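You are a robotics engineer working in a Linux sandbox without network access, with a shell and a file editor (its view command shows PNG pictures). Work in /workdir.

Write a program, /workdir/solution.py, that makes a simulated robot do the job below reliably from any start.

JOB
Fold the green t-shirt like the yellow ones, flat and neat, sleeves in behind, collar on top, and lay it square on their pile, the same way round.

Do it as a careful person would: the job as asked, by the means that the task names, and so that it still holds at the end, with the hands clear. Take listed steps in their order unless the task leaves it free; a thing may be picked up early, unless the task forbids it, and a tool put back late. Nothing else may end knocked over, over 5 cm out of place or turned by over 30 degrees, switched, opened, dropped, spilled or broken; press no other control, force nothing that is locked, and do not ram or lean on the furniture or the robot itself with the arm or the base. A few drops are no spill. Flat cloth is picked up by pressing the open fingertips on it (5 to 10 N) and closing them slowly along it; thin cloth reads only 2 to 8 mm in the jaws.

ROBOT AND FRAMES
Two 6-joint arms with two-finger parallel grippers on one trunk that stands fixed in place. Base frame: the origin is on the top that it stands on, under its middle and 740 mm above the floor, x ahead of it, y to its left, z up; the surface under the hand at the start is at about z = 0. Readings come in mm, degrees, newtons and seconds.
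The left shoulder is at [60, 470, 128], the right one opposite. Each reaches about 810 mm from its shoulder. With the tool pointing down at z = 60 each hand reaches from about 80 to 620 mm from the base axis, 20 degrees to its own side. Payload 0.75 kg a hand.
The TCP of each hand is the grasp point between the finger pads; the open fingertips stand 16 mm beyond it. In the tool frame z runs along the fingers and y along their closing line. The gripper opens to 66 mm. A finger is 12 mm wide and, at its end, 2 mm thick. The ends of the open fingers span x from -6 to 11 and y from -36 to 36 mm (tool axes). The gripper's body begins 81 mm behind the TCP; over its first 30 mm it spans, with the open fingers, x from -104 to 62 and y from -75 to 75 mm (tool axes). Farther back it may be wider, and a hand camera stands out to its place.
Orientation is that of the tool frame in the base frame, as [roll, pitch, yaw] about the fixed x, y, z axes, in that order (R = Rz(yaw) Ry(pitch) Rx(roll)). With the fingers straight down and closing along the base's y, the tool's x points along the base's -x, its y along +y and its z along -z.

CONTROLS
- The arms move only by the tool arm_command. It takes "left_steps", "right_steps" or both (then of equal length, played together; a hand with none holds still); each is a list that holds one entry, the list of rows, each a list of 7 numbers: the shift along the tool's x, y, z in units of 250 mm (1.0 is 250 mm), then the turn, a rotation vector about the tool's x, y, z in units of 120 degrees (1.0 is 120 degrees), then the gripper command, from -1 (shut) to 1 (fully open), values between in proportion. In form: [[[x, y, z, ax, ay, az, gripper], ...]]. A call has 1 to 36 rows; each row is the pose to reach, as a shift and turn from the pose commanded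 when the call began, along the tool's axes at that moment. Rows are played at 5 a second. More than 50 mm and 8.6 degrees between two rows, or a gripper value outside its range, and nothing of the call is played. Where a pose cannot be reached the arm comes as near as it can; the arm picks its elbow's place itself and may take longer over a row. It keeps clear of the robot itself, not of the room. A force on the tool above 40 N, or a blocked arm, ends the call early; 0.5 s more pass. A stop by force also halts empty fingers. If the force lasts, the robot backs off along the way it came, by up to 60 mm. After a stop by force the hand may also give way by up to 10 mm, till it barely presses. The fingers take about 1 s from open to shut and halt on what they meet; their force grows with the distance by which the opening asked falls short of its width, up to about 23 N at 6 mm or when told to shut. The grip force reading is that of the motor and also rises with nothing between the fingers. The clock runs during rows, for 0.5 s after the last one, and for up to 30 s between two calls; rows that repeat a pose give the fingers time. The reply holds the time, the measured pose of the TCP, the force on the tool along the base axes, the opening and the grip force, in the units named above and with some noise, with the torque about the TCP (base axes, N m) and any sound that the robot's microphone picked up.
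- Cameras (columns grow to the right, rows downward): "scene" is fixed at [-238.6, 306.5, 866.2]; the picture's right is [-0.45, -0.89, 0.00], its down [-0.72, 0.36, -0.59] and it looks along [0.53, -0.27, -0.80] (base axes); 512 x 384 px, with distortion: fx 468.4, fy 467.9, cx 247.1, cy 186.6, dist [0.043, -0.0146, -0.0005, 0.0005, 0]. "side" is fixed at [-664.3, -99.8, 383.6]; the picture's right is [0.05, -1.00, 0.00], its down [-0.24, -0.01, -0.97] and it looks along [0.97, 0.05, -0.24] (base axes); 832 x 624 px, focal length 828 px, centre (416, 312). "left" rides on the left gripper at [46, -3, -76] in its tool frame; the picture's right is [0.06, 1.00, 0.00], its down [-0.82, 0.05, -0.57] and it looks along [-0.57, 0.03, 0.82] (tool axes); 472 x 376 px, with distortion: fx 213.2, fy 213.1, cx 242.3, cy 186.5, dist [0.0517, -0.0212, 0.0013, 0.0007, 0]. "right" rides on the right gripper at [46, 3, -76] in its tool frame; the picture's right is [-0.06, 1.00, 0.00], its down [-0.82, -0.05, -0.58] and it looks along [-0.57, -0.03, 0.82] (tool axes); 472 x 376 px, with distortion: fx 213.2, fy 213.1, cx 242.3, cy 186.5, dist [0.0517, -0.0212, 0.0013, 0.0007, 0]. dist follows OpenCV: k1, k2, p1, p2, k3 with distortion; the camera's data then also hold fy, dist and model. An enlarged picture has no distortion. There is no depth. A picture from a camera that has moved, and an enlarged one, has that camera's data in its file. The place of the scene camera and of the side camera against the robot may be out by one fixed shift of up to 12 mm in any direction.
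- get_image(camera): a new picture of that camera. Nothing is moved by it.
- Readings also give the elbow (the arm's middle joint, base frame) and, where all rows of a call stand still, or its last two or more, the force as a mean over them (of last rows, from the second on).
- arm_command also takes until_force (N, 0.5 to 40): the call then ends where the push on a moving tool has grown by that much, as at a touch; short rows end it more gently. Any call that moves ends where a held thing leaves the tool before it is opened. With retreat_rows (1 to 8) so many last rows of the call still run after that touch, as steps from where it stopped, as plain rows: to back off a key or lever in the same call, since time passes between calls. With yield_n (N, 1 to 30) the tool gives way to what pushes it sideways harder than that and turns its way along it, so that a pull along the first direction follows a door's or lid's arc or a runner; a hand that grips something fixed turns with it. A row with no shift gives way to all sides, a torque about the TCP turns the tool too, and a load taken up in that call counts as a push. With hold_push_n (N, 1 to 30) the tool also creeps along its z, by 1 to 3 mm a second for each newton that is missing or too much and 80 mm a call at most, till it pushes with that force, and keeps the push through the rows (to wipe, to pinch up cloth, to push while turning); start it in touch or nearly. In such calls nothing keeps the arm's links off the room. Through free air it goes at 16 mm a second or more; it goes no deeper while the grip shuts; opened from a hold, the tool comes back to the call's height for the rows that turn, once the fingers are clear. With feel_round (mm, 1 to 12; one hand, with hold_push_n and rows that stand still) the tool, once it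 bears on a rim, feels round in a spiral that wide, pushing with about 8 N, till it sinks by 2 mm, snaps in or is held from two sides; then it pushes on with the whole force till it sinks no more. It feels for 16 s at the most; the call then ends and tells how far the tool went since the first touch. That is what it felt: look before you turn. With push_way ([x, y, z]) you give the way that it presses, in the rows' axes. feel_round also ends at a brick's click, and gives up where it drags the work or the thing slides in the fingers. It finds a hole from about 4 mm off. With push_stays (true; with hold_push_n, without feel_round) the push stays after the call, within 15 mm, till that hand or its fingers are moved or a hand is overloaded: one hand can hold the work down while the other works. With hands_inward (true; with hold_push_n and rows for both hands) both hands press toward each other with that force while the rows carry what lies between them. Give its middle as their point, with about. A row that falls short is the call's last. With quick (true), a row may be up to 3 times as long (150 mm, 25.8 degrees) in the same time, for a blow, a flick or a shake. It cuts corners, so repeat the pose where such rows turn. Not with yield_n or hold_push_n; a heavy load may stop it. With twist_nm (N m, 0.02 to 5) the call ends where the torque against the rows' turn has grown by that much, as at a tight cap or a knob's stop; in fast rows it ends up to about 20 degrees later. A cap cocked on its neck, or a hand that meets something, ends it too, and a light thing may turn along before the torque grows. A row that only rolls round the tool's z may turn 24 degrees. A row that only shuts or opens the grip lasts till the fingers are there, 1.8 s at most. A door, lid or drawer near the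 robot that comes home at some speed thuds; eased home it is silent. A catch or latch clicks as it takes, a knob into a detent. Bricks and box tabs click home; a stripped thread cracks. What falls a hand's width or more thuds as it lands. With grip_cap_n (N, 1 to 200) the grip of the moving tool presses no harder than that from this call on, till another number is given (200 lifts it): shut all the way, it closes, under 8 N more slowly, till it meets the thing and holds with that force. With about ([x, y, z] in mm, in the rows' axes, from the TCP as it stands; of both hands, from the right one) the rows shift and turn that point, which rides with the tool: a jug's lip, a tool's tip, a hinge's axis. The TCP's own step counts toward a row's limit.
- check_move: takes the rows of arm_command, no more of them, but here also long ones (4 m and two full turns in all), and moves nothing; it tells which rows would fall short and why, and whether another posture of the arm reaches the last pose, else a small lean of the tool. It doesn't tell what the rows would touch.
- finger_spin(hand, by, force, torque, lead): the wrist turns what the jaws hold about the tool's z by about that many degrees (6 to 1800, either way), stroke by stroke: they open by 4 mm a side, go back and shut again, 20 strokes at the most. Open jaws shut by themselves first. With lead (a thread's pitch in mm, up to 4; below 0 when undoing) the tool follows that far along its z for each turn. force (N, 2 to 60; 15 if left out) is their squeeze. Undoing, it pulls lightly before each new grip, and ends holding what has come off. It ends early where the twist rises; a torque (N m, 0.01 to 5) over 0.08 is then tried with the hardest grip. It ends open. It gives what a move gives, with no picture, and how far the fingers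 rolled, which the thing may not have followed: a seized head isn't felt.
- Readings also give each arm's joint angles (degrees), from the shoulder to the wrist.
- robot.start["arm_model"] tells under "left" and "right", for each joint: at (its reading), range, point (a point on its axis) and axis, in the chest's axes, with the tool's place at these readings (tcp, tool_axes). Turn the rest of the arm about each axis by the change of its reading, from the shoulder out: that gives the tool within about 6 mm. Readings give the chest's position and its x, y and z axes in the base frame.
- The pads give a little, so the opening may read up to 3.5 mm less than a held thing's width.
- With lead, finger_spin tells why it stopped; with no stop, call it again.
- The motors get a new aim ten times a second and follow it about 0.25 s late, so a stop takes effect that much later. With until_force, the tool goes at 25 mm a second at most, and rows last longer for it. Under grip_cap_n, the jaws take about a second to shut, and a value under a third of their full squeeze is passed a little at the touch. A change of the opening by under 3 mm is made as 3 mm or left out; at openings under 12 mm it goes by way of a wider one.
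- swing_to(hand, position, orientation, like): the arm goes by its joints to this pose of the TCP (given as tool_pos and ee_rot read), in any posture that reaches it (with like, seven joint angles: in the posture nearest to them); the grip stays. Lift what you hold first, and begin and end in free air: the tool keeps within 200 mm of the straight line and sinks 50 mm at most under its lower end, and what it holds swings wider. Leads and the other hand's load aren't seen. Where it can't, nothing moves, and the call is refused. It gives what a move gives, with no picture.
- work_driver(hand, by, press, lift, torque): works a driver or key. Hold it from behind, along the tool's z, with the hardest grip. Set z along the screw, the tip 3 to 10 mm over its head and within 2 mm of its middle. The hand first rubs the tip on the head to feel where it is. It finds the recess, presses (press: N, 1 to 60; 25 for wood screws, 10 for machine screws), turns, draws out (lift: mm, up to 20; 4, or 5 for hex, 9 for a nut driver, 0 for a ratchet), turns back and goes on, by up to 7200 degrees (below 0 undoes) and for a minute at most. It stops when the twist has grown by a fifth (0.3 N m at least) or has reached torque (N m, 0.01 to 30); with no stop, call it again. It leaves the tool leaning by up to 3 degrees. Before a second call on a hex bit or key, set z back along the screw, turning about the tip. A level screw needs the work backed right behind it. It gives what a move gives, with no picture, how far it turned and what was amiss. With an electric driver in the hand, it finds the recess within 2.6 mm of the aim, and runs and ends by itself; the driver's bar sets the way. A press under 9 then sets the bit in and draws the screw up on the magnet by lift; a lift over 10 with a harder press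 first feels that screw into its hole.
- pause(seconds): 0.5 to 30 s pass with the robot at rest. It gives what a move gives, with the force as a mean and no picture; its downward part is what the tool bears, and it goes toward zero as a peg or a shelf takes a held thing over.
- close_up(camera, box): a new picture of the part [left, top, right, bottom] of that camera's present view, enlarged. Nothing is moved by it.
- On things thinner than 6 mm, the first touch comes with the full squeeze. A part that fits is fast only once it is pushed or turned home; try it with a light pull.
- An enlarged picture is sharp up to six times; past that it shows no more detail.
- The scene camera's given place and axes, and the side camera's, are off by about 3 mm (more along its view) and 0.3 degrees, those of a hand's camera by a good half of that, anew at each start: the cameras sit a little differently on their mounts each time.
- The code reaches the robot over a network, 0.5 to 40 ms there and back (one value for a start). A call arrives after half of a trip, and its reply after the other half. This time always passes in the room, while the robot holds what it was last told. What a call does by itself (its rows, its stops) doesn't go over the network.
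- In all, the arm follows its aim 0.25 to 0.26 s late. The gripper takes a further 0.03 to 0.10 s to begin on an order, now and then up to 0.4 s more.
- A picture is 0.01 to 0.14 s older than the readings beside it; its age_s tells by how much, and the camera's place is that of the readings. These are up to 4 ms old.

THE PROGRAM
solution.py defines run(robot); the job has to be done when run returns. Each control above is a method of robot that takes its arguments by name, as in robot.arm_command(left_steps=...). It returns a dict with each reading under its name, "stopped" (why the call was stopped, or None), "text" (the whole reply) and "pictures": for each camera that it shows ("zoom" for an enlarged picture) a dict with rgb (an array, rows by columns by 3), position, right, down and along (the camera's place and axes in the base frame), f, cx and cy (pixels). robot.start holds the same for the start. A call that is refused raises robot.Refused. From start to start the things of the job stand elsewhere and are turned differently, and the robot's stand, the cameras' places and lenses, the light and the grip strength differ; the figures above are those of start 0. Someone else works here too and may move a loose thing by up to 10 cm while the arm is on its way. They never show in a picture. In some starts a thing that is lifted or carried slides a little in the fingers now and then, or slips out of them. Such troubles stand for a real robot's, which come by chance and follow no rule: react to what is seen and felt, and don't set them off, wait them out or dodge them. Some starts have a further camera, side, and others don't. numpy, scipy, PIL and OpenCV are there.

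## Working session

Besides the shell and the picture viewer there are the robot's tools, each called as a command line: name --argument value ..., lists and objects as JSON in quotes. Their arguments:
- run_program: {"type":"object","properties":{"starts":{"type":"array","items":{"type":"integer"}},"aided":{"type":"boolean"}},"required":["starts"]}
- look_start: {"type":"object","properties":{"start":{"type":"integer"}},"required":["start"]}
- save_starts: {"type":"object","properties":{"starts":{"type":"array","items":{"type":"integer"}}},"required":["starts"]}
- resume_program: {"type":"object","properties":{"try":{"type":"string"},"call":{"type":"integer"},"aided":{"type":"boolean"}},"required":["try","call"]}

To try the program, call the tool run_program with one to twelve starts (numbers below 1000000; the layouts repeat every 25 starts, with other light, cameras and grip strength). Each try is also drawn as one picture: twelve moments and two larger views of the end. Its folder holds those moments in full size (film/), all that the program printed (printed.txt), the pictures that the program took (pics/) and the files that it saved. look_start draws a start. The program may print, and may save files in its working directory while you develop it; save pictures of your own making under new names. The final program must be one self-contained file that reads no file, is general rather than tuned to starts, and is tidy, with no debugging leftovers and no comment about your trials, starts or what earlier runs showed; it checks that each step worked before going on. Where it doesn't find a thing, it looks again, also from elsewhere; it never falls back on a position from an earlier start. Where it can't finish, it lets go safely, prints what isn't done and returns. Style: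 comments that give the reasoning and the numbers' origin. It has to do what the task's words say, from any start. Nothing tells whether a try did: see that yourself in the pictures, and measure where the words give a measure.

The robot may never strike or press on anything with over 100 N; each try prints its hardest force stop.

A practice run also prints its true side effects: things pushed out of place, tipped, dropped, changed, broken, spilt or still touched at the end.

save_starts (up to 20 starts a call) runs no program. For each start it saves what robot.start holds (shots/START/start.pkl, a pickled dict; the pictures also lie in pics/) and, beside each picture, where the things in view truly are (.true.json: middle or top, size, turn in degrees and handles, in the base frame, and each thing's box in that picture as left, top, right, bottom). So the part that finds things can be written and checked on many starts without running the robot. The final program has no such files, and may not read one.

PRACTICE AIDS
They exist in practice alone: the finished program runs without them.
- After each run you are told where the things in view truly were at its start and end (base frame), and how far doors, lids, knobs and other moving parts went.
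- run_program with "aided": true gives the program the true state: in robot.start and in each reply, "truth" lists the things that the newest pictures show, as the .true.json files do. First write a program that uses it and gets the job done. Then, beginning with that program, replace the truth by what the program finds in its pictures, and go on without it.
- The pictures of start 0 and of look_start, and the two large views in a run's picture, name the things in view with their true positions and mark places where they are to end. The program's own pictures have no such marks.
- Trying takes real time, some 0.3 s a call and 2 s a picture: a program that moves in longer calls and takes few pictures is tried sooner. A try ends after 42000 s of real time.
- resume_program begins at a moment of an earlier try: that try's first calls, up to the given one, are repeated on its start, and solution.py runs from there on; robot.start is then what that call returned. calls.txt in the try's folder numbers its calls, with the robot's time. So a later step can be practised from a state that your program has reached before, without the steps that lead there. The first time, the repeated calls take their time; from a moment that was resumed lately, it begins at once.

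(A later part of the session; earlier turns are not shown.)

```bash
cd /workdir; cat src/a_head.py src/c_arms.py src/g_skills.py
```

```text
"""Fold the green t-shirt like the yellow ones and lay it on their pile.

Units: mm, degrees, base frame.
"""
import contextlib
import itertools

import cv2
import numpy as np
from scipy import ndimage, optimize, special
from scipy.spatial.transform import Rotation as Rot

HANDS = L, R = 'left', 'right'
SIDE, OTHER = {L: 1, R: -1}, {L: R, R: L}


class Setback(Exception):
    """A step did not work; the shirt has to be looked at anew."""


class Blocked(Setback):
    """A move was not begun, because it is out of reach or its way is not free."""


def demand(condition, complaint):
    if not condition:
        raise Setback(complaint)


def unit(degrees):
    return np.array([np.cos(np.radians(degrees)), np.sin(np.radians(degrees))])


def heading(v):
    return float(np.degrees(np.arctan2(v[1], v[0])))


def wrap(degrees, period=360):
    return (degrees + period / 2) % period - period / 2


def norm(v):
    return np.linalg.norm(v, axis=-1)


def at(xy, z):
    return np.array([xy[0], xy[1], z], float)


def placed(points, origin, turn):
    """Plane points, turned about zero and then shifted to origin."""
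    c, s = unit(turn)
    return np.asarray(points, float) @ np.array([[c, s], [-s, c]]) + origin


def along(points, spacing=8.):
    """Evenly spread points on a line through the given ones."""
    return np.vstack([np.linspace(a, b, int(norm(np.subtract(b, a)) / spacing) + 1, endpoint=False)
                      for a, b in zip(points, points[1:])])


class Lie:
    """How a thing lies: the origin and heading of its own frame on the table."""

    def __init__(self, origin, turn):
        self.origin, self.turn = origin, turn

    def world(self, points):
        return placed(points, self.origin, self.turn)

    def own(self, points):
        return placed(points - self.origin, 0, -self.turn)

# -------------------------------------------------------------------- moving
GRIP = 20.    # N; asked for as a force, the grip is as firm on a thin wad as on a thick one


class Pose:
    """Where a hand's fingertips are to be, its yaw and lean (see tool_axes), and its opening."""

    def __init__(self, tip, yaw, lean=(0, 0), opening=OPEN):
        self.tip, self.lean = np.array(tip, float), np.array(lean, float)
        self.yaw, self.opening = yaw, opening

    def but(self, **changes):
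        return Pose(**{**vars(self), **changes})

    def moved(self, xy=(0, 0), z=0., **changes):
        return self.but(tip=self.tip + at(xy, z), **changes)

    def toward(self, other, part):
        return Pose(**{k: v + (vars(other)[k] - v) * part for k, v in vars(self).items()})


class Arms:
    """Moves the hands through poses of the base frame and keeps track of what was commanded."""

    def __init__(self, robot):
        self.robot, self.reading = robot, robot.start
        self.offsets, self.room = {h: np.zeros(6) for h in HANDS}, None
        self.commanded = {h: self.read_pose(h) for h in HANDS}
        self.pose = {h: Pose(self.tip(h), heading(-self.commanded[h][1][:2, 0]), opening=self.width(h))
                     for h in HANDS}

    def read_pose(self, hand):
        return (np.array(self.reading[hand + '_tool_pos'], float),
                Rot.from_euler('xyz', self.reading[hand + '_ee_rot'], degrees=True).as_matrix())

    def tip(self, hand):
        """Where the fingertips truly are: the reading, corrected by the joints' offsets."""
        q = joint_angles(hand, self.reading)
        tcp, axes = forward(hand, q + self.offsets[hand])
        return self.read_pose(hand)[0] + tcp - forward(hand, q)[0] + FINGERTIP * axes[:, 2]

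    def width(self, hand):
        return self.reading[hand + '_gripper_width']

    def holds(self, hand):
        """Empty jaws shut to 0.0; the thinnest pinch of cloth reads over a millimetre."""
        return self.pose[hand].opening == 0 and self.width(hand) > 0.6

    def body(self, hand):
        return body(hand, joint_angles(hand, self.reading) + self.offsets[hand])

    def clearance(self, bodies):
        gaps = [self.room.clearance(balls) for balls in bodies.values()] if self.room else []
        return min([gap_between(*bodies.values())] + gaps)

    def joints_for(self, hand, pose, most_tilt=130):
        """Joint readings for a pose. The tool tilts outward to get high or far, and inward to bend the wrist."""
        upright, across = tool_axes(pose.yaw, pose.lean), at(unit(azimuth(hand, pose.tip) - 90), 0)
        tilt, swing = 0., 3.
        while abs(tilt) <= most_tilt and abs(swing) > .3:
            axes = turned(upright, tilt * across)
            q = inverse(hand, pose.tip - FINGERTIP * axes[:, 2], axes)
            if q is not None:
                q -= self.offsets[hand]
                if in_reach(q):
                    return q
            if (q is not None and wrist_too_straight(q)) == (swing > 0):
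                swing /= -2
            tilt += swing
        return None

    def gets_to(self, hand, tip):
        """Whether a hand reaches a point with 3 mm to spare, and keeps off its own turret there."""
        way = azimuth(hand, tip)
        return (norm((tip - SHOULDER[hand])[:2]) > TURRET + 25
                and self.joints_for(hand, Pose(tip + at(3 * unit(way), 0), way)) is not None)

    def move(self, *legs, step=45., **touch):
        """Go through the legs (hand -> Pose; 'step' -> mm a row) on straight lines, both hands at once."""
        hands = [h for h in HANDS if any(h in leg for leg in legs)]
        if not hands:
            return
        now, aims = dict(self.pose), []
        for leg in legs:
            end = {h: leg.get(h, now[h]) for h in hands}
            count = max(max(norm(end[h].tip - now[h].tip) / leg.get('step', step),
                            norm(at(end[h].lean - now[h].lean, end[h].yaw - now[h].yaw)) / 7.5)
                        for h in hands)
            count = max(int(np.ceil(count)), 1)
            aims += [{h: now[h].toward(end[h], k / count) for h in hands} for k in range(1, count + 1)]
            now = end
        rows = self.rows_for(aims)
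        for first in range(0, len(rows), 36):
            self.play(rows[first:first + 36], touch)

    def open_in_place(self, hands):
        self.play([{h: (*self.commanded[h], self.pose[h].but(opening=OPEN)) for h in hands}], {})

    def rows_for(self, aims):
        """hand -> (TCP, axes, Pose) for each row, with rows added where a step would be too long."""
        rows, last = [], dict(self.commanded)
        bodies = {h: self.body(h) for h in HANDS}
        # A hand that is already too close to something may still move away from it.
        least = min(self.clearance(bodies) - 5, -5)
        for aim in aims:
            goal = {}
            for hand, pose in aim.items():
                q = self.joints_for(hand, pose)
                if q is None:
                    raise Blocked(f'the {hand} hand cannot reach {pose.tip.round()}')
                goal[hand], bodies[hand] = forward(hand, q), body(hand, q + self.offsets[hand])
            if self.clearance(bodies) < least:
                raise Blocked('the way of a hand is not free')
            shift = {h: goal[h][0] - last[h][0] for h in aim}
            turn = {h: Rot.from_matrix(goal[h][1] @ last[h][1].T).as_rotvec(degrees=True) for h in aim}
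            count = 1 + int(max(max(norm(shift[h]) / 49.5, norm(turn[h]) / 8.5) for h in aim))
            for part in np.arange(1, count + 1) / count:
                rows.append({h: (last[h][0] + part * shift[h], turned(last[h][1], part * turn[h]), aim[h])
                             for h in aim})
            last = goal
        return rows

    def play(self, rows, touch):
        steps = {}
        for hand in rows[0]:
            origin, frame = self.commanded[hand]
            steps[hand + '_steps'] = [[
                [*map(float, frame.T @ (pos - origin) / 250),
                 *map(float, Rot.from_matrix(frame.T @ axes).as_rotvec(degrees=True) / 120),
                 float(np.clip(2 * pose.opening / OPEN - 1, -1, 1))]
                for pos, axes, pose in (row[hand] for row in rows)]]
        try:
            self.reading = self.robot.arm_command(**steps, **touch, grip_cap_n=GRIP)
        except self.robot.Refused as refusal:
            raise Blocked(str(refusal)) from refusal
        # Lag and friction leave a hand up to 30 mm off its aim; more than that is a row that fell short.
        short = ('out of reach' in self.reading['text']
                 or max(norm(self.read_pose(h)[0] - rows[-1][h][0]) for h in rows[0]) > 45)
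        if not (self.reading['stopped'] or short):
            for hand, (pos, axes, pose) in rows[-1].items():
                self.commanded[hand], self.pose[hand] = (pos, axes), pose
            return
        reached = min(rows, key=lambda row: sum(norm(self.read_pose(h)[0] - row[h][0]) for h in row))
        for hand, (pos, axes, pose) in reached.items():
            # A stop makes the reading the new aim; a touch on the way down leaves the aim on that way.
            self.commanded[hand] = (at(pos, self.read_pose(hand)[0][2]), axes) if touch else self.read_pose(hand)
            self.pose[hand] = pose.but(tip=self.tip(hand))
        raise Setback(self.reading['stopped'] or 'a hand fell short of its aim')


# -------------------------------------------------------------------- skills
# Fingertips (x, y, z), yaw and lean of the right hand; the left one mirrors it. The tour shows
# wall and table from varied wrist angles, for the calibration. From the first lookout a hand sees
# the table under it and, between its fingers, the middle; from the second it sees the middle whole.
TOUR = [(380, -170, 190, 45, 0), (330, -130, 160, 75, 20), (190, -210, 280, 140, 0),
        (190, -220, 290, 65, 0), (350, -300, 290, -5, 0), (340, -230, 300, 40, 0)]
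LOOKOUTS = [(380, -300, 330, 90, 0), (380, -240, 350, 90, 22)]
# The leans to choose from for a hand that holds cloth; x is away from its shoulder.
LEANS = np.array([(0, 0)] + [size * unit(way) for size in range(15, 110, 15)
                             for way in range(0, 360, 30) if size <= 60 or unit(way)[0] > .4])
CLOTH = 4.       # thickness of the shirt lying flat, back and front together
PRESS = 5.       # at 400 mm from its shoulder an arm gives 1.5 N a mm, so this presses with about 8 N
JAWS = 30.       # opening for a pinch: it takes in a corner and little else
ROOMY = 25.      # a gap that leaves room for the arms' lag and for the cameras' error


def mirrored(hand, x, y, z, yaw, lean):
    return Pose((x, -y * SIDE[hand], z), -yaw * SIDE[hand], lean * unit(-yaw * SIDE[hand]))


def green_mask(views, height=CLOTH):
    """The map of the shirt. A hand that hides a part of it may cut it into patches, a hand's width apart."""
    mask = largest(fuse(views, greenness, height) > 0, share=.1)
    demand(mask.sum() * CELL ** 2 > 50 ** 2, 'the green shirt is not in view')
    return mask & (signed_distance(largest(mask)) < 250)


def crowding(gap):
    """The cost of a gap: nothing where it is roomy, steeply more as it closes."""
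    return (np.maximum(ROOMY - gap, 0) / 8) ** 2 + 10 * np.maximum(3 - gap, 0)


class Skills:
    """Looking, pinching, carrying and letting go."""

    def __init__(self, robot):
        self.robot, self.arms, self.errors = robot, Arms(robot), {}
        self.room, self.views = None, []
        self.tried = []    # points of the shirt as it now lies, at which it was taken to no avail

    def pictures(self, *cameras):
        views = []
        for camera in cameras:
            picture = self.robot.get_image(camera=camera)['pictures'][camera]
            views.append(View(camera, picture, self.arms.reading))
            if camera in self.errors:
                views[-1].correct(self.errors[camera])
        return views

    def enlarged(self, view, points):
        """An enlarged picture of these points, by a camera that still is where it took that view."""
        uv = view.pixels(points)
        box = np.r_[uv.min(0), uv.max(0)]
        if (box < 0).any() or (box[2:] > view.rgb.shape[1::-1]).any():
            return []
        picture = self.robot.close_up(camera=view.camera, box=[int(edge) for edge in box])['pictures']['zoom']
        zoom = View(view.camera, picture, self.arms.reading)
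        zoom.correct(self.errors[view.camera])
        return [zoom]

    def go(self, poses):
        """Take empty hands to poses: straight, or by a detour, or one after the other.

        The still row at the end lets the arms settle, for a picture is older than its readings.
        """
        now = {h: self.arms.pose[h] for h in poses}
        up = {h: p.moved(z=max(120 - p.tip[2], 0)) for h, p in now.items()}
        ahead = {h: p.but(tip=np.maximum(p.tip, (240, -np.inf, 200))) for h, p in now.items()}
        back = {h: p.moved(-110 * unit(azimuth(h, p.tip))) for h, p in up.items()}
        routes = [[up, poses], [up, ahead, poses], [back, poses]]
        routes += [[{h: via[h]} for h in order for via in (detour, poses)]
                   for detour in (up, ahead, back) for order in itertools.permutations(poses)]
        for route in routes:
            with contextlib.suppress(Blocked):
                return self.arms.move(*route, poses)
        raise Blocked('a hand finds no free way')

    def view_from(self, poses):
        self.go(poses)
        return self.pictures(*poses)

    def get_bearings(self):
        """Calibrate the hands and their cameras, and find wall, basket and pile; if need be, from elsewhere."""
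        for shift, rise in (((0, 0), 0), ((-30, 0), 40), ((20, 0), 20)):
            with contextlib.suppress(Setback):
                self.errors, views = {}, []
                for stop in TOUR + LOOKOUTS:
                    views += self.view_from({h: mirrored(h, *stop).moved(shift, rise) for h in HANDS})
                views += self.pictures('scene')
                # The wall stands about a finger's width behind the table's edge.
                self.errors, agreeing = calibrate(views, far_edge(views) + 15)
                demand(agreeing >= 100, 'the cameras do not agree with each other')
                self.room = self.arms.room = Room(views)
                self.arms.offsets = {h: self.errors[h][6:] for h in HANDS}
                return
        raise Setback('the table and the yellow pile could not be made out')

    def free_hands(self):
        return [h for h in HANDS if self.arms.pose[h].opening > 0]

    def rest(self, *hands):
        home = {h: mirrored(h, *LOOKOUTS[0]) for h in hands}
        self.go({h: p for h, p in home.items() if norm(p.tip - self.arms.pose[h].tip) > 1})

    def survey(self):
        """Look at the table with the free hands."""
        hands = self.free_hands()
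        self.rest(*hands)
        self.views = self.pictures('scene', *hands)
        self.views += self.view_from({h: mirrored(h, *LOOKOUTS[1]) for h in hands})

    def look_at(self, hand, xy, distance=330.):
        """A picture that has this point amid its clear band, as steep as the arm can make it."""
        yaw = azimuth(hand, xy)
        for lean in range(0, 60, 5):
            # The camera is 92 mm behind the fingertips and 46 mm beside them; the band
            # above the fingers has its middle 10 degrees ahead of the tool's axis.
            camera = at(xy, 0) - distance * tool_axes(yaw, (lean + 10) * unit(yaw))[:, 2]
            pose = Pose(camera + tool_axes(yaw, lean * unit(yaw)) @ (-46, 0, 92), yaw, lean * unit(yaw))
            if self.arms.joints_for(hand, pose, 0) is not None:
                with contextlib.suppress(Blocked):
                    return self.view_from({hand: pose})
        return []

    def postures(self, hand, tip, opening, yaw, roll=0.):
        """Poses in which to pinch at tip, as (cost, pose, body), best first.

        The jaws should close across yaw. Leaning about their closing line keeps both tips on the
        cloth and adds reach; turning off yaw does too, and both make room for the other hand.
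        The wrist must be able to roll on by so many degrees while it holds the cloth.
        """
        found, straight = [], azimuth(hand, tip)
        for turn, lean in itertools.product(range(-180, 180, 15), range(-30, 60, 10)):
            off, twist = wrap(turn, 180), wrap(yaw + turn - straight)
            if max(abs(twist), abs(twist + roll)) > 150 or abs(off) > 60:
                continue
            pose = Pose(tip, straight + twist, lean * unit(straight + twist), opening)
            joints = [self.arms.joints_for(hand, pose.moved(z=z), 0) for z in (20, -10)]
            if all(q is not None for q in joints):
                balls = body(hand, joints[1] + self.arms.offsets[hand])
                cost = (off / 20) ** 2 + (lean / 25) ** 2 + ((twist + roll / 2) / 100) ** 2
                cost += ((pose.yaw - self.arms.pose[hand].yaw) / 250) ** 2    # no half turn for a slight gain
                found.append((cost + crowding(self.room.clearance(balls) + 10), pose, balls))
        if not found:
            raise Blocked(f'the {hand} hand cannot reach {np.round(tip)}')
        return sorted(found, key=lambda option: option[0])[:30]

    def aim(self, finders, jaws, height, doubt):
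        """The best poses for the finders' points that keep the two hands clear of each other."""
        mask, options = green_mask(self.views, height), {h: [(0, None, self.arms.body(h))] for h in HANDS}
        for hand, find in finders.items():
            point, *turns = find(mask)
            options[hand] = self.postures(hand, at(point, self.room.ground(point, doubt)), jaws, *turns)
        pair = min(itertools.product(*options.values()),
                   key=lambda p: p[0][0] + p[1][0] + crowding(gap_between(p[0][2], p[1][2])))
        return {h: option[1] for h, option in zip(HANDS, pair) if h in finders}

    def pinch(self, finders, jaws=JAWS, height=CLOTH, press=PRESS, least=0.):
        """Pinch the cloth, so that at least that thickness of it is in the jaws.

        A finder (one for each hand) gives a point and a yaw, and maybe a roll, from the shirt's map.
        """
        for harder, doubt in ((0, 0), (2.5, 15), (5, 15)):
            # A last look from close by sharpens the aim, and shows if the shirt was moved meanwhile.
            planned = self.aim(finders, jaws, height, doubt)
            self.views += self.view_from({h: p.moved(-1.8 * p.lean, 130, opening=OPEN)
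                                          for h, p in planned.items()})
            self.nip(self.aim(finders, jaws, height, doubt), press + harder)
            finders = {h: find for h, find in finders.items()
                       if not self.arms.holds(h) or self.arms.width(h) < least}
            if not finders:
                return
            self.release(*finders)
            self.survey()
        self.tried += [planned[h].tip[:2] for h in finders]
        raise Setback('the cloth could not be pinched')

    def nip(self, poses, press):
        """Press the open fingertips on the cloth, shut them along it and lift it a little."""
        arms = self.arms
        arms.move({h: p.moved(z=55) for h, p in poses.items()},
                  {'step': 20, **{h: p.moved(z=16) for h, p in poses.items()}})
        # Friction holds each hand some millimetres off its aim, and will do so again on the way down.
        lags = {h: np.clip(arms.tip(h) - arms.pose[h].tip, (-8, -8, -2), (8, 8, 14)) for h in poses}
        poses = {h: p.but(tip=p.tip - lags[h]) for h, p in poses.items()}
        with contextlib.suppress(Setback):    # thick cloth stops the fingers early
            arms.move({'step': 9, **poses})
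        # A longer arm is softer; a short one already presses enough where it has touched.
        give = {h: np.interp(norm((p.tip - SHOULDER[h])[:2]), (250, 400, 800), (0, 1, 2)) for h, p in poses.items()}
        poses = {h: p.but(tip=at(p.tip, arms.tip(h)[2] - lags[h][2] - press * give[h])) for h, p in poses.items()}
        shut = {h: p.but(opening=0) for h, p in poses.items()}
        legs = [poses, shut, shut]
        for _ in range(3):
            try:
                return arms.move(*legs, {'step': 15, **{h: p.moved(z=40) for h, p in shut.items()}})
            except Setback as stop:
                if 'passed its limit' in str(stop):    # go on from where that hand has eased off to
                    shut.update({h: p.but(tip=arms.tip(h) - (0, 0, 2)) for h, p in shut.items() if h in str(stop)})
                    legs = [shut, shut]
                elif 'left the tool' in str(stop):    # so it seems when a pleat gives way between the jaws
                    legs = [shut] * (len(legs) > 1)
                else:
                    raise

    def leanings(self, hand, pose, wish):
        """The leans with which a hand reaches a pose: the poses, their costs and their bodies."""
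        found = []
        for lean in placed(LEANS, 0, azimuth(hand, pose.tip)):
            q = self.arms.joints_for(hand, pose.but(lean=lean), 9)
            if q is not None:
                balls = body(hand, q + self.arms.offsets[hand])
                cost = (norm(lean - wish) / (20 if any(wish) else 35)) ** 2 + (q[3] / 70) ** 2
                cost += crowding(self.room.clearance(balls))
                found.append((pose.but(lean=lean), cost, balls))
        if not found:
            raise Blocked(f'the {hand} hand cannot reach {pose.tip.round()}')
        return list(zip(*found))

    def path_through(self, stations):
        """Poses at most 150 mm apart through the stations. The jaws turn as the cloth does."""
        def facing(tips):
            return heading(tips[L] - tips[R]) if len(tips) == 2 else azimuth(*next(iter(tips.items())))

        path = [{h: self.arms.pose[h] for h in stations[0]}]
        for station in stations:
            start = {h: p.tip for h, p in path[-1].items()}
            count = 1 + int(max(norm(station[h] - start[h]) for h in start) / 150)
            for part in np.arange(1, count + 1) / count:
                tips = {h: start[h] + part * (station[h] - start[h]) for h in start}
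                turn = wrap(facing(tips) - facing({h: p.tip for h, p in path[-1].items()}))
                # The wrist rolls 175 degrees either way; leaning may use up the last 35 of them.
                path.append({h: p.but(tip=tips[h], yaw=np.clip(p.yaw + turn, azimuth(h, tips[h]) - 140,
                                                               azimuth(h, tips[h]) + 140))
                             for h, p in path[-1].items()})
        return path[1:]

    def guide(self, *stations, step=40., lean=(0, 0)):
        """Take the held cloth through stations (hand -> fingertips), and check that it is still held.

        Each hand in turn gets the smooth run of leans that is nearest to lean and clear of the other hand.
        """
        hands, path = list(stations[0]), self.path_through(stations)
        options = {h: [self.leanings(h, poses[h], lean) for poses in path] for h in hands}
        bodies = {h: [None if h in hands else self.arms.body(h)] * len(path) for h in HANDS}
        for hand in hands + hands[:-1]:
            total, leans, came_from = np.zeros(1), [self.arms.pose[hand].lean], []
            for (poses, costs, balls), other in zip(options[hand], bodies[OTHER[hand]]):
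                before, leans = leans, np.array([p.lean for p in poses])
                steps = total + (norm(leans[:, None] - before) / 22) ** 2
                came_from.append(steps.argmin(1))
                total = steps.min(1) + costs + [crowding(gap_between(b, other)) if other else 0 for b in balls]
            best = total.argmin()
            for n in reversed(range(len(path))):
                path[n][hand], _, bodies[hand][n] = (column[best] for column in options[hand][n])
                best = came_from[n][best]
        self.arms.move(*path, step=step)
        for hand in hands:
            if not self.arms.holds(hand):
                raise Setback(f'the {hand} hand has lost the cloth')

    def lags(self):
        """What the hands now lag in height and, both alike, along the taut cloth between them."""
        arms = self.arms
        lags = {h: np.clip(arms.tip(h) - arms.pose[h].tip, -15, 15) for h in HANDS}
        line = at(unit(heading(arms.pose[L].tip - arms.pose[R].tip)), 0)
        return {h: (0, 0, lags[h][2]) + line * (line @ (lags[L] + lags[R])) / 2 for h in HANDS}

    def carry(self, aims):
        """Take both hands up to the aims, rising first so that the cloth is not dragged over things.

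        They turn about their middle, and keep the cloth as taut all the way as it is to be there.
        """
        now, stations = {h: self.arms.pose[h].tip for h in HANDS}, []
        middles = np.array([(tips[L] + tips[R])[:2] / 2 for tips in (now, aims)])
        spans = np.array([(tips[L] - tips[R])[:2] for tips in (now, aims)])
        turn = wrap(heading(spans[1]) - heading(spans[0]))
        for part, rise in ((.1, .35), (.35, .75), (.7, .95)):
            middle = middles[0] + part * (middles[1] - middles[0])
            z = {h: now[h][2] + rise * (aims[h] - now[h])[2] for h in HANDS}
            half = unit(heading(spans[0]) + part * turn) * np.sqrt(norm(spans[1]) ** 2 - (z[L] - z[R]) ** 2) / 2
            for hand in HANDS:    # a hand cannot pass over its own shoulder, so both give way inward
                ahead, aside = middle + SIDE[hand] * half - SHOULDER[hand][:2]
                if abs(ahead) < OVERHEAD:
                    middle[1] -= SIDE[hand] * max(np.sqrt(OVERHEAD ** 2 - ahead ** 2) + SIDE[hand] * aside, 0)
            stations.append({h: at(middle + SIDE[h] * half, z[h]) for h in HANDS})
        self.guide(*stations, aims, step=45)

    def release(self, *hands):
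        """Make up for the way that friction has cost, open, and rise slowly so that the cloth drops off."""
        arms = self.arms
        lags = {h: np.clip(arms.pose[h].tip - arms.tip(h), -8, 8)[:2] for h in hands}
        if len(hands) == 2:    # what the taut cloth holds them back by is no lag
            across = unit(heading(arms.pose[L].tip - arms.pose[R].tip))
            lags = {h: lags[h] - across * (across @ (lags[h] - lags[OTHER[h]])) / 2 for h in hands}
        there = {h: arms.pose[h].moved(lags[h]) for h in hands}
        opened = {h: p.but(opening=max(JAWS, p.opening)) for h, p in there.items()}
        for back in (.7, 0):    # along the fingers or, if that way is not free, straight up
            with contextlib.suppress(Blocked):
                risen = {h: p.moved(-back * p.lean, 40) for h, p in opened.items()}
                return arms.move(there, opened, {'step': 20, **risen})
        arms.open_in_place(hands)

    def pat(self, hand, tip, yaw, stroke):
        """Press the nearly shut fingers toward tip, on a slant, till they push with 12 N; then raise them."""
        pose = self.postures(hand, tip, 4., yaw)[0][1]
        self.go({hand: pose.moved(-stroke, 65)})
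        self.arms.move({hand: pose.moved(-stroke, 48)})
        with contextlib.suppress(Setback):
            self.arms.move({hand: pose}, step=12, until_force=12)
        self.arms.move({hand: pose.moved(z=70)}, step=30)
```

```bash
cd /workdir; cat dev/b30.py; cat tools/ways.py; ls runs | tail -30; cat runs/030_start805/log.txt | cut -c1-200 | head -150
```

```text
# ---- batch variant: lay the hanging half fold on the pile in six ways, lifting it between them
CAP = 7300; PATIENCE = 215
ORDER = [802, 805, 806, 816, 819, 823, 808, 1009, 1010, 1014, 1018, 812]
HEAD = [[(117, 107, 398)], [(102, 79, 355)]]
BACK = [(-23, -45, 115), (17, 12, 73), (79, 80, 24)]
WAYS = {'cur': HEAD + [[(42, 18, 301), (-18, -45, 247)], [(-48, -85, 215), (-78, -140, 168)], [(-58, -100, 155)] + BACK],
        'arc': HEAD + [[(42, 18, 301), (-18, -40, 252)], [(-48, -100, 230), (-75, -152, 196), (-80, -152, 164)], [(-58, -102, 153)] + BACK],
        'shift': HEAD + [[(42, 8, 301), (-18, -65, 247)], [(-48, -108, 215), (-78, -152, 168)], [(-58, -108, 155)] + BACK]}
TRIALS = [('cur', 0), ('arc', 1), ('shift', 0), ('cur', 1), ('arc', 0), ('shift', 1)]
def shot(f, tag, cams, **k):
    f.views = []
    for c in cams:
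        with contextlib.suppress(Exception): f.views += f.pictures(c)
    dump(tag, room_pile=dict(vars(f.room.pile)), poses={h: vars(p) for h, p in f.arms.pose.items()}, tips={h: f.arms.tip(h) for h in HANDS}, **k)
def fold_onto_pile(self, half):
    global SNAP_IN
    self.room.update(self.look_at_pile())
    pile, held = self.room.pile, self.take_fold_line(half); zero = dict.fromkeys(HANDS, 0); SNAP_IN = set()
    self.carry(self.over_pile(held, SIDES_WAY[0][0], zero))
    k = ORDER.index(START) if START in ORDER else 0
    for n in range(6):
        name, leaning = TRIALS[(k + n) % 6]; way = WAYS[name]; log('TRIAL', n, name, leaning)
        if n: self.guide(*(self.over_pile(held, s, zero) for s in ((85, 85, 130), (100, 95, 280), SIDES_WAY[0][0])), step=40)
        for i, leg in enumerate(way[1:]):
            lags = self.lags(); lean = 45 * unit(pile.turn - 90) * (leg is way[-1] or leaning)
            self.guide(*(self.over_pile(held, station, lags) for station in leg), step=27, lean=lean)
            log('POSES', brief(self.arms.pose))
            if i: shot(self, f'way_{n}_{name}{leaning}_{i}', ('scene', 'side') + HANDS * (i == 3))
        if time.time() - T0 > CAP - 800: break
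    self.release(*HANDS)
Folder.fold_onto_pile = fold_onto_pile; trace(Folder, 'fold_onto_pile')
_check = Folder.check_packet
def _last_check(self):
    try: _check(self)
    except Setback as e: log('WOULD FAIL', e)
Folder.check_packet = _last_check
"""ways.py RUN stage cam: near end of the packet for each way, as seen by a fixed camera"""
import sys; sys.path.insert(0,'/workdir/tools')
from top import *
RUN,stage=sys.argv[1:3]; NAMES=sys.argv[3].split(',') if sys.argv[3:] else ['cur0','cur1','arc0','arc1','shift0','shift1']
ims=[]
for run in sorted(glob.glob(f'/workdir/runs/{RUN}_start*')):
    if not glob.glob(run+'/d*way_*'): continue
    S=run.split('start')[-1]
    if os.environ.get('ONLY') and S not in os.environ['ONLY'].split(','): continue
    for name in NAMES:
        f=glob.glob(f'{run}/d*way_*_{name}_{stage}.pkl')
        if not f: ims.append(np.zeros((10,10,3),np.uint8)); continue
        d=pickle.load(open(f[0],'rb')); vs={v.camera:v for v in undump(View,d['views'])}; v=vs['scene' if S=='808' else 'side']; p=d['room_pile']
        zs=np.arange(130,10,-.6) if stage=='3' else np.arange(230,10,-1.)
        bs=np.arange(70,-130,-.6) if stage=='3' else np.arange(90,-190,-1.)
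        g=plane([-108],bs,zs).transpose(1,0,2).copy(); g[...,:2]=placed(g[...,:2],p['origin'],p['turn'])
        uv=v.pixels(g); im=cv2.remap(v.rgb,uv,None,cv2.INTER_CUBIC); im=np.uint8(np.clip(im*1.4,0,255))[...,::-1].copy()
        cv2.putText(im,f"{S} {name} n{f[0].split('way_')[1][0]}",(5,20),0,.6,(255,255,255),2); ims.append(im)
cv2.imwrite('/workdir/view/sheet.jpg',montage(ims,len(NAMES),(320,192) if stage=='3' else (320,250)))
028_start808
028_start812
028_start816
028_start819
028_start823
028_start824
029_start1000
029_start1004
029_start1009
029_start1010
029_start1011
029_start1013
029_start1014
029_start1015
029_start1017
029_start1018
029_start1020
029_start1021
030_start1009
030_start1010
030_start1014
030_start1018
030_start802
030_start805
030_start806
030_start808
030_start812
030_start816
030_start819
030_start823
> get_bearings () t=0 real=0
  #1 t=2.4 rows 9 real 9 l [379. 173. 205.] w 66.1 g 0.0 Fz -3 r [ 379. -172.  207.] w 66.1 g 0.0 Fz -3 
  #4 t=4.4 rows 7 real 10 l [332. 136. 163.] w 66.1 g 0.0 Fz 1 r [ 330. -136.  162.] w 66.1 g 0.0 Fz 1 
  #7 t=7.5 rows 12 real 11 l [192. 207. 286.] w 66.1 g 0.0 Fz -3 r [ 191. -207.  286.] w 66.1 g 0.0 Fz -4 
  #10 t=10.5 rows 12 real 11 l [191. 216. 297.] w 66.1 g 0.0 Fz -4 r [ 189. -216.  298.] w 66.1 g 0.1 Fz -1 
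  #13 t=13.5 rows 12 real 10 l [348. 300. 306.] w 66.1 g 0.1 Fz -5 r [ 347. -300.  307.] w 66.1 g 0.2 Fz -5 
  #16 t=15.8 rows 8 real 6 l [339. 232. 315.] w 66.1 g 0.1 Fz -6 r [ 339. -231.  316.] w 66.1 g 0.1 Fz -6 
  #19 t=18.2 rows 9 real 7 l [379. 299. 346.] w 66.1 g 0.1 Fz -6 r [ 378. -299.  347.] w 66.1 g 0.1 Fz -5 
  #22 t=19.9 rows 5 real 5 l [383. 242. 358.] w 66.1 g 0.1 Fz 5 r [ 383. -243.  358.] w 66.1 g 0.0 Fz 6 
  ROOM Pile([  76. -233.],23.2,True top42) basket [454. 396.] [78.0, -233.0, 31.0] -68.0
> work () t=20 real=198
  > fold () t=20 real=198
    > open_hem () t=20 real=198
      > look_over () t=20 real=198
        #26 t=43.9 rows 5 real 57 l [377. 304. 348.] w 66.1 g 0.0 Fz -2 r [ 382. -294.  349.] w 66.1 g 0.1 Fz -4 
        #30 t=45.6 rows 5 real 5 l [382. 246. 355.] w 66.1 g 0.0 Fz 5 r [ 386. -238.  357.] w 66.1 g 0.1 Fz 6 
        ROOM Pile([  79. -228.],19.7,True top42) basket [455. 400.] [78.0, -233.0, 31.0] -68.0
        #33 t=48.5 rows 5 real 9 r [ 382. -294.  348.] w 66.1 g 0.0 Fz -4 
        #34 t=50.6 rows 8 real 6 l [154. 178. 267.] w 66.1 g 0.0 Fz 1 
      = recognise 1 None
    > take_hold () t=51 real=286
      > take_corner () t=51 real=286
        > pinch ({left:fn}) t=51 real=287
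          #36 t=56.0 rows 15 real 19 l [ 61. 133. 145.] w 66.1 g 0.1 Fz 3 
          > nip ({left:P([ 60. 127.   0.],y-166,l[-0. -0.])},5.0) t=56 real=309
            #38 t=58.1 rows 4 real 32 l [ 63. 132.  32.] w 31.7 g 0.0 Fz 3 
            #39 t=59.6 rows 2 real 112 l [ 63. 131.  18.] w 28.4 g 0.0 Fz 14 
            #40 t=62.3 rows 6 real 250 l [ 63. 138.  40.] w 2.7 g 20.0 Fz -4 
            SNAP 3 nip corners [[184, 111, 3], [160, 169, 2], [230, 191, 1], [48, 137, 23]] neck [135, 214, 2] open 0.22 top 65.0 pile [78.0, -233.0, 31.0] -68.0
            POSES {left:P([ 58. 127.  39.],y-166,l[0. 0.]),right:P([ 380. -300.  330.],y90,l[0. 0.])} TIPS [ 61. 134.  24.] [ 379. -299.  332.]
      < take_corner left
    < take_hold left
    > spread (left) t=62 real=715
      > shake_out (left) t=62 real=715
        > take_far_corners (left) t=62 real=715
          > trail (left) t=62 real=715
            > hoist (left,[329. -17.]) t=62 real=715
              > guide ({left:[ 58. 127. 130.]},{left:[170. 127. 330.]},{left:[329. -17. 545.]}) t=62 real=715
                #43 t=67.2 rows 19 real 220 l [323. -14. 528.] w 2.2 g 18.2 Fz 7 
                SNAP 5 trail corners [[278, -9, 189], [398, -81, 28], [348, -62, 52], [320, -30, 523]] neck [334, 30, 273] open 0.12 top 532.0 pile [78.0, -233.0, 31.0] -68.0
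                POSES {left:P([329. -17. 545.],y-137,l[ 36. -66.]),right:P([ 380. -300.  330.],y90,l[0. 0.])} TIPS [329. -30. 527.] [ 380. -299.  331.]
            > guide ({left:[ 82. 231. 260.]}) t=67 real=939
              #46 t=71.5 rows 17 real 85 l [ 83. 236. 269.] w 2.2 g 18.1 Fz 4 
              SNAP 6 trail corners [[146, 120, 2], [346, -48, 2], [296, -13, 1], [70, 232, 249]] neck [162, 183, 14] open 0.3 top 262.0 pile [78.0, -233.0, 31.0] -68.0
              POSES {left:P([ 82. 231. 260.],y-161,l[  1. -15.]),right:P([ 380. -300.  330.],y90,l[0. 0.])} TIPS [ 83. 228. 256.] [ 380. -299.  331.]
          < trail Lie([315.  -2.],135.0,m0.0)
          #51 t=73.2 rows 5 real 23 r [ 387. -237.  357.] w 66.1 g 0.1 Fz 7 
          #53 t=75.4 rows 8 real 32 r [297. -26. 245.] w 66.1 g 0.1 Fz -4 
          > pinch ({right:fn}) t=75 real=1090
            #55 t=79.0 rows 13 real 46 r [340. -28. 147.] w 66.1 g 0.0 Fz 2 
            > nip ({right:P([339. -37.   0.],y135,l[-0.  0.])},5.0) t=79 real=1138
              #57 t=80.8 rows 4 real 21 r [339. -32.  35.] w 30.1 g 0.0 Fz 2 
              #58 t=82.0 rows 3 real 16 r [340. -30.  19.] w 30.2 g 1.1 Fz 9 
              #59 t=85.6 rows 6 real 63 r [337. -34.  28.] w 0.0 g 25.8 Fz 0 stopped in row 6 (right hand): the held thing left the tool; the commanded pose is now the measured one
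              SNAP 7 nip corners [[146, 122, 2], [347, -48, 2], [296, -13, 1], [69, 233, 249]] neck [163, 185, 14] open 0.3 top 261.0 pile [78.0, -233.0, 31.0] -68.0
              POSES {left:P([ 82. 231. 260.],y-161,l[  1. -15.]),right:P([338. -42.  12.],y135,l[0. 0.])} TIPS [ 82. 230. 255.] [338. -42.  12.]
              #62 t=87.1 rows 4 real 22 r [336. -33.  32.] w 0.0 g 25.0 Fz -4 
              SNAP 8 nip corners [[146, 122, 2], [345, -49, 2], [295, -13, 1], [69, 233, 249]] neck [163, 185, 14] open 0.3 top 261.0 pile [78.0, -233.0, 31.0] -68.0
              POSES {left:P([ 82. 231. 260.],y-161,l[  1. -15.]),right:P([339. -35.  34.],y135,l[0. 0.])} TIPS [ 82. 230. 255.] [337. -40.  16.]
            > release (right) t=87 real=1269
              #65 t=89.0 rows 4 real 27 r [339. -28.  72.] w 30.1 g 0.1 Fz -5 
              SNAP 9 release corners [[146, 122, 2], [345, -49, 2], [295, -13, 1], [69, 233, 249]] neck [163, 185, 14] open 0.3 top 261.0 pile [78.0, -233.0, 31.0] -68.0
              POSES {left:P([ 82. 231. 260.],y-161,l[  1. -15.]),right:P([340. -30.  74.],y135,l[0. 0.])} TIPS [ 82. 230. 255.] [340. -35.  57.]
            #68 t=91.8 rows 11 real 44 r [ 387. -294.  336.] w 65.9 g 0.1 Fz -3 
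            #71 t=93.5 rows 5 real 24 r [ 387. -241.  360.] w 65.9 g 0.0 Fz 7 
            #73 t=96.2 rows 9 real 43 r [340. -32. 153.] w 65.9 g 0.1 Fz -4 
            > nip ({right:P([339. -38.   0.],y140,l[-0.  0.])},7.5) t=96 real=1418
              #75 t=98.0 rows 4 real 28 r [341. -29.  42.] w 29.9 g 0.1 Fz 2 
              #76 t=99.1 rows 3 real 22 r [339. -31.  19.] w 30.1 g 0.9 Fz 11 
              #77 t=102.1 rows 6 real 75 r [334. -36.  27.] w 2.7 g 19.2 Fz -3 
              SNAP 10 nip corners [[146, 122, 2], [344, -48, 3], [295, -14, 1], [69, 233, 249]] neck [163, 186, 14] open 0.29 top 261.0 pile [78.0, -233.0, 31.0] -68.0
              POSES {left:P([ 82. 231. 260.],y-161,l[  1. -15.]),right:P([335. -40.  24.],y140,l[0. 0.])} TIPS [ 82. 230. 255.] [335. -43.  11.]
        > lay_by_corners (((10,250),(-230,170),(-335,130)),((left,(-300,100),610.0),(right,(-300,-100),610.0))) t=102 real=1548
          > lay (493.7,-405,0,340,((10,250),(-230,170),(-335,130)),((left,(-300,100),610.0),(right,(-300,-100),610.0)),range(-30, 31, 5)) t=102 real=1548
            > carry ({left:[150. 192. 385.],right:[ 150. -302.  385.]}) t=102 real=1549
              > guide ({left:[ 56. 263. 304.],right:[ 350. -102.  150.]},{left:[ 73. 259. 354.],right:[ 303. -173.  295.]},{left:[112. 231. 379.],right:[ 223. -250.  367.]},{left:[150. 192. 385.],righ
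                #80 t=106.7 rows 14 real 94 l [146. 195. 395.] w 2.2 g 18.2 Fz -7 r [ 152. -295.  400.] w 2.5 g 19.1 Fz 5 
                SNAP 12 carry corners [[108, -95, 175], [155, -310, 372], [168, -181, 78], [141, 197, 371]] neck [164, 64, 152] open 0.21 top 389.0 pile [78.0, -233.0, 31.0] -68.0
                POSES {left:P([150. 192. 385.],y-204,l[0. 0.]),right:P([ 150. -302.  385.],y96,l[0. 0.])} TIPS [146. 190. 379.] [ 152. -301.  384.]
            > guide ({left:[555. 192.  15.],right:[ 555. -302.   15.]}) t=107 real=1648
              #83 t=111.0 rows 16 real 86 l [546. 196.  29.] w 2.2 g 17.9 Fz 1 r [ 550. -294.   37.] w 2.3 g 18.8 Fz 1 
              SNAP 13 lay_by_corners corners [[366, -71, 14], [549, -301, 10], [282, -175, 5], [544, 203, 10]] neck [361, 75, 2] open 0.62 top 35.0 pile [78.0, -233.0, 31.0] -68.0
              POSES {left:P([555. 192.  15.],y-169,l[13.  8.]),right:P([ 555. -302.   15.],y96,l[14.  5.])} TIPS [551. 194.  14.] [ 550. -298.   20.]
          < lay Lie([555. -55.],0.0,m0.0)
          > guide ({left:[555. 177.  15.],right:[ 555. -287.   15.]}) t=111 real=1739
            #86 t=111.9 rows 1 real 21 l [550. 185.  28.] w 2.2 g 17.3 Fz -0 r [ 554. -282.   37.] w 2.3 g 17.7 Fz -1 
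            SNAP 14 lay_by_corners corners [[366, -71, 14], [556, -289, 8], [283, -175, 5], [548, 191, 11]] neck [361, 75, 2] open 0.61 top 36.0 pile [78.0, -233.0, 31.0] -68.0
            POSES {left:P([555. 177.  15.],y-169,l[13.  7.]),right:P([ 555. -287.   15.],y96,l[14.  5.])} TIPS [556. 182.  12.] [ 554. -286.   20.]
          > release (left,right) t=112 real=1766
            #89 t=113.9 rows 5 real 64 l [539. 178.  42.] w 30.1 g 0.0 Fz -4 r [ 545. -287.   58.] w 30.2 g 0.0 Fz -2 
            SNAP 15 release corners [[366, -71, 14], [552, -291, 2], [283, -175, 5], [542, 199, 11]] neck [361, 75, 2] open 0.61 top 37.0 pile [78.0, -233.0, 31.0] -68.0
            POSES {left:P([545. 168.  55.],y-169,l[13.  7.]),right:P([ 546. -294.   55.],y96,l[14.  5.])} TIPS [544. 176.  27.] [ 545. -291.   41.]
        < lay_by_corners ([555. 177.],[ 555. -287.])
      > open_hem () t=114 real=1835
        > look_over () t=114 real=1835
          #92 t=117.4 rows 14 real 25 l [381. 298. 334.] w 66.1 g 0.0 Fz -0 r [ 388. -296.  337.] w 65.9 g 0.0 Fz -4 
          #96 t=119.1 rows 5 real 4 l [382. 245. 353.] w 66.1 g 0.1 Fz 6 r [ 387. -241.  361.] w 65.9 g 0.2 Fz 7 
          ROOM Pile([  80. -230.],18.4,True top42) basket [455. 400.] [78.0, -233.0, 31.0] -68.0
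          #99 t=122.5 rows 5 real 8 r [ 383. -297.  350.] w 65.9 g 0.0 Fz 0 
          #100 t=124.6 rows 8 real 5 l [388.  44. 240.] w 66.1 g 0.0 Fz -4 
        = recognise 1 None
      = recognise 2 Lie([ 682. -191.],140.6,m2.3)
      > lay_by_sleeves (Lie([ 682. -191.],140.6,m2.3)) t=125 real=1888
        > pinch ({left:fn,right:fn}) t=125 real=1888
          #102 t=129.6 rows 11 real 12 l [544. 190. 146.] w 66.1 g 0.0 Fz 3 r [ 295. -164.  156.] w 65.9 g 0.0 Fz 4 
          > nip ({left:P([546. 185.   0.],y-130,l[-0. -0.]),right:P([ 291. -169.    0.],y43,l[0. 0.])},5.0) t=130 real=1903
            #105 t=132.4 rows 5 real 17 l [547. 192.  34.] w 30.1 g 0.1 Fz 2 r [ 294. -162.   41.] w 29.9 g 0.0 Fz 3 
            #106 t=133.5 rows 3 real 31 l [546. 192.  19.] w 29.9 g 0.1 Fz 6 r [ 293. -162.   19.] w 29.9 g 0.0 Fz 12 
            #107 t=136.5 rows 6 real 104 l [541. 193.  33.] w 3.4 g 20.0 Fz -2 r [ 288. -168.   37.] w 3.1 g 19.9 Fz -5 
            SNAP 17 nip corners [[364, -78, 15], [552, -291, 2], [277, -184, 20], [547, 201, 16]] neck [353, 65, 2] open 0.59 top 42.0 pile [78.0, -233.0, 31.0] -68.0
            POSES {left:P([543. 182.  35.],y-130,l[0. 0.]),right:P([ 288. -171.   30.],y43,l[0. 0.])} TIPS [543. 189.  17.] [ 287. -174.   21.]
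        > lay_by_corners (((10,250),(-70,200),(-80,165),(-315,165)),((left,(-103.0,142.0),610.0),(right,(-103.0,-142.0),610.0))) t=136 real=2060
          > lay (493.7,-405,0,340,((10,250),(-70,200),(-80,165),(-315,165)),((left,(-103.0,142.0),610.0),(right,(-103.0,-142.0),610.0)),range(-30, 31, 5)) t=136 real=2060
            > carry ({left:[150. 192. 385.],right:[ 150. -302.  385.]}) t=136 real=2061
              > guide ({left:[521. 208. 157.],right:[ 257. -209.  154.]},{left:[420. 211. 297.],right:[ 225. -242.  296.]},{left:[276. 206. 367.],right:[ 184. -279.  367.]},{left:[150. 192. 385.],righ
                #110 t=141.8 rows 14 real 131 l [153. 186. 389.] w 3.2 g 19.4 Fz 6 r [ 150. -294.  397.] w 3.1 g 19.7 Fz -4 
                SNAP 19 carry corners [[135, 85, 64], [135, -212, 63], [150, -317, 379], [149, 194, 373]] neck [136, -60, 300] open 0.14 top 388.0 pile [78.0, -233.0, 31.0] -68.0
                POSES {left:P([150. 192. 385.],y-95,l[0. 0.]),right:P([ 150. -302.  385.],y79,l[0. 0.])} TIPS [153. 182. 374.] [ 150. -300.  381.]
            > guide ({left:[555. 192.  15.],right:[ 555. -302.   15.]}) t=142 real=2197
              #113 t=146.0 rows 16 real 105 l [544. 197.  29.] w 3.2 g 19.3 Fz 2 r [ 550. -293.   36.] w 3.1 g 20.5 Fz 0 
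              SNAP 20 lay_by_corners corners [[259, 103, 2], [253, -206, 12], [551, -309, 15], [549, 206, 12]] neck [485, -49, 6] open 0.72 top 32.0 pile [78.0, -233.0, 31.0] -68.0
              POSES {left:P([555. 192.  15.],y-95,l[15.  0.]),right:P([ 555. -302.   15.],y79,l[14.  5.])} TIPS [551. 192.  14.] [ 550. -297.   20.]
          < lay Lie([555. -55.],0.0,m0.0)
          > guide ({left:[555. 175.  15.],right:[ 555. -285.   15.]}) t=146 real=2308
            #116 t=147.0 rows 1 real 27 l [550. 186.  27.] w 3.2 g 19.3 Fz 0 r [ 553. -282.   36.] w 3.1 g 19.4 Fz 0 
            SNAP 21 lay_by_corners corners [[261, 104, 2], [255, -207, 12], [554, -298, 15], [554, 195, 11]] neck [485, -48, 6] open 0.73 top 29.0 pile [78.0, -233.0, 31.0] -68.0
            POSES {left:P([555. 175.  15.],y-95,l[15. -0.]),right:P([ 555. -285.   15.],y79,l[14.  5.])} TIPS [556. 181.  12.] [ 554. -285.   19.]
          > release (left,right) t=147 real=2340
            #119 t=149.0 rows 5 real 52 l [537. 184.  45.] w 30.2 g 0.1 Fz -3 r [ 543. -286.   55.] w 30.1 g 0.1 Fz -3 
            SNAP 22 release corners [[261, 104, 2], [255, -207, 12], [553, -293, 11], [543, 185, 18]] neck [485, -49, 6] open 0.73 top 33.0 pile [78.0, -233.0, 31.0] -68.0
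            POSES {left:P([543. 173.  55.],y-95,l[15. -0.]),right:P([ 546. -292.   55.],y79,l[14.  5.])} TIPS [543. 179.  29.] [ 543. -290.   38.]
        < lay_by_corners ([555. 175.],[ 555. -285.])
      > open_hem () t=149 real=2396
        > look_over () t=149 real=2396
          #122 t=151.7 rows 10 real 23 l [380. 300. 333.] w 65.7 g 0.1 Fz -3 r [ 388. -296.  336.] w 66.1 g 0.0 Fz -4 
          #126 t=153.4 rows 5 real 5 l [381. 245. 354.] w 65.7 g 0.0 Fz 6 r [ 386. -241.  360.] w 66.1 g 0.1 Fz 6 
          ROOM Pile([  79. -227.],21.2,True top42) basket [455. 400.] [78.0, -233.0, 31.0] -68.0
          #129 t=156.5 rows 5 real 7 r [ 382. -298.  350.] w 66.1 g 0.0 Fz -6 
          #130 t=158.7 rows 8 real 5 l [382.  24. 247.] w 65.7 g 0.0 Fz -7 
        = recognise 1 Lie([260. -48.],-0.6,m1.4)
        = waist_edge -1 [ 209. -153.]
        = waist_edge 1 [210. 161.]
      < open_hem Lie([260. -48.],-0.6,m1.4)
    < spread Lie([260. -48.],-0.6,m1.4)
    > fold_in_half (Lie([260. -48.],-0.6,m1.4)) t=159 real=2444
      > pinch ({left:fn,right:fn}) t=159 real=2444
        = waist_edge 1 [210. 161.]
        = waist_edge -1 [ 209. -153.]
        #132 t=162.4 rows 8 real 9 l [471. 102. 141.] w 65.7 g 0.0 Fz -3 r [ 468. -185.  152.] w 66.1 g 0.1 Fz -2 
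        = waist_edge 1 [210. 162.]
```

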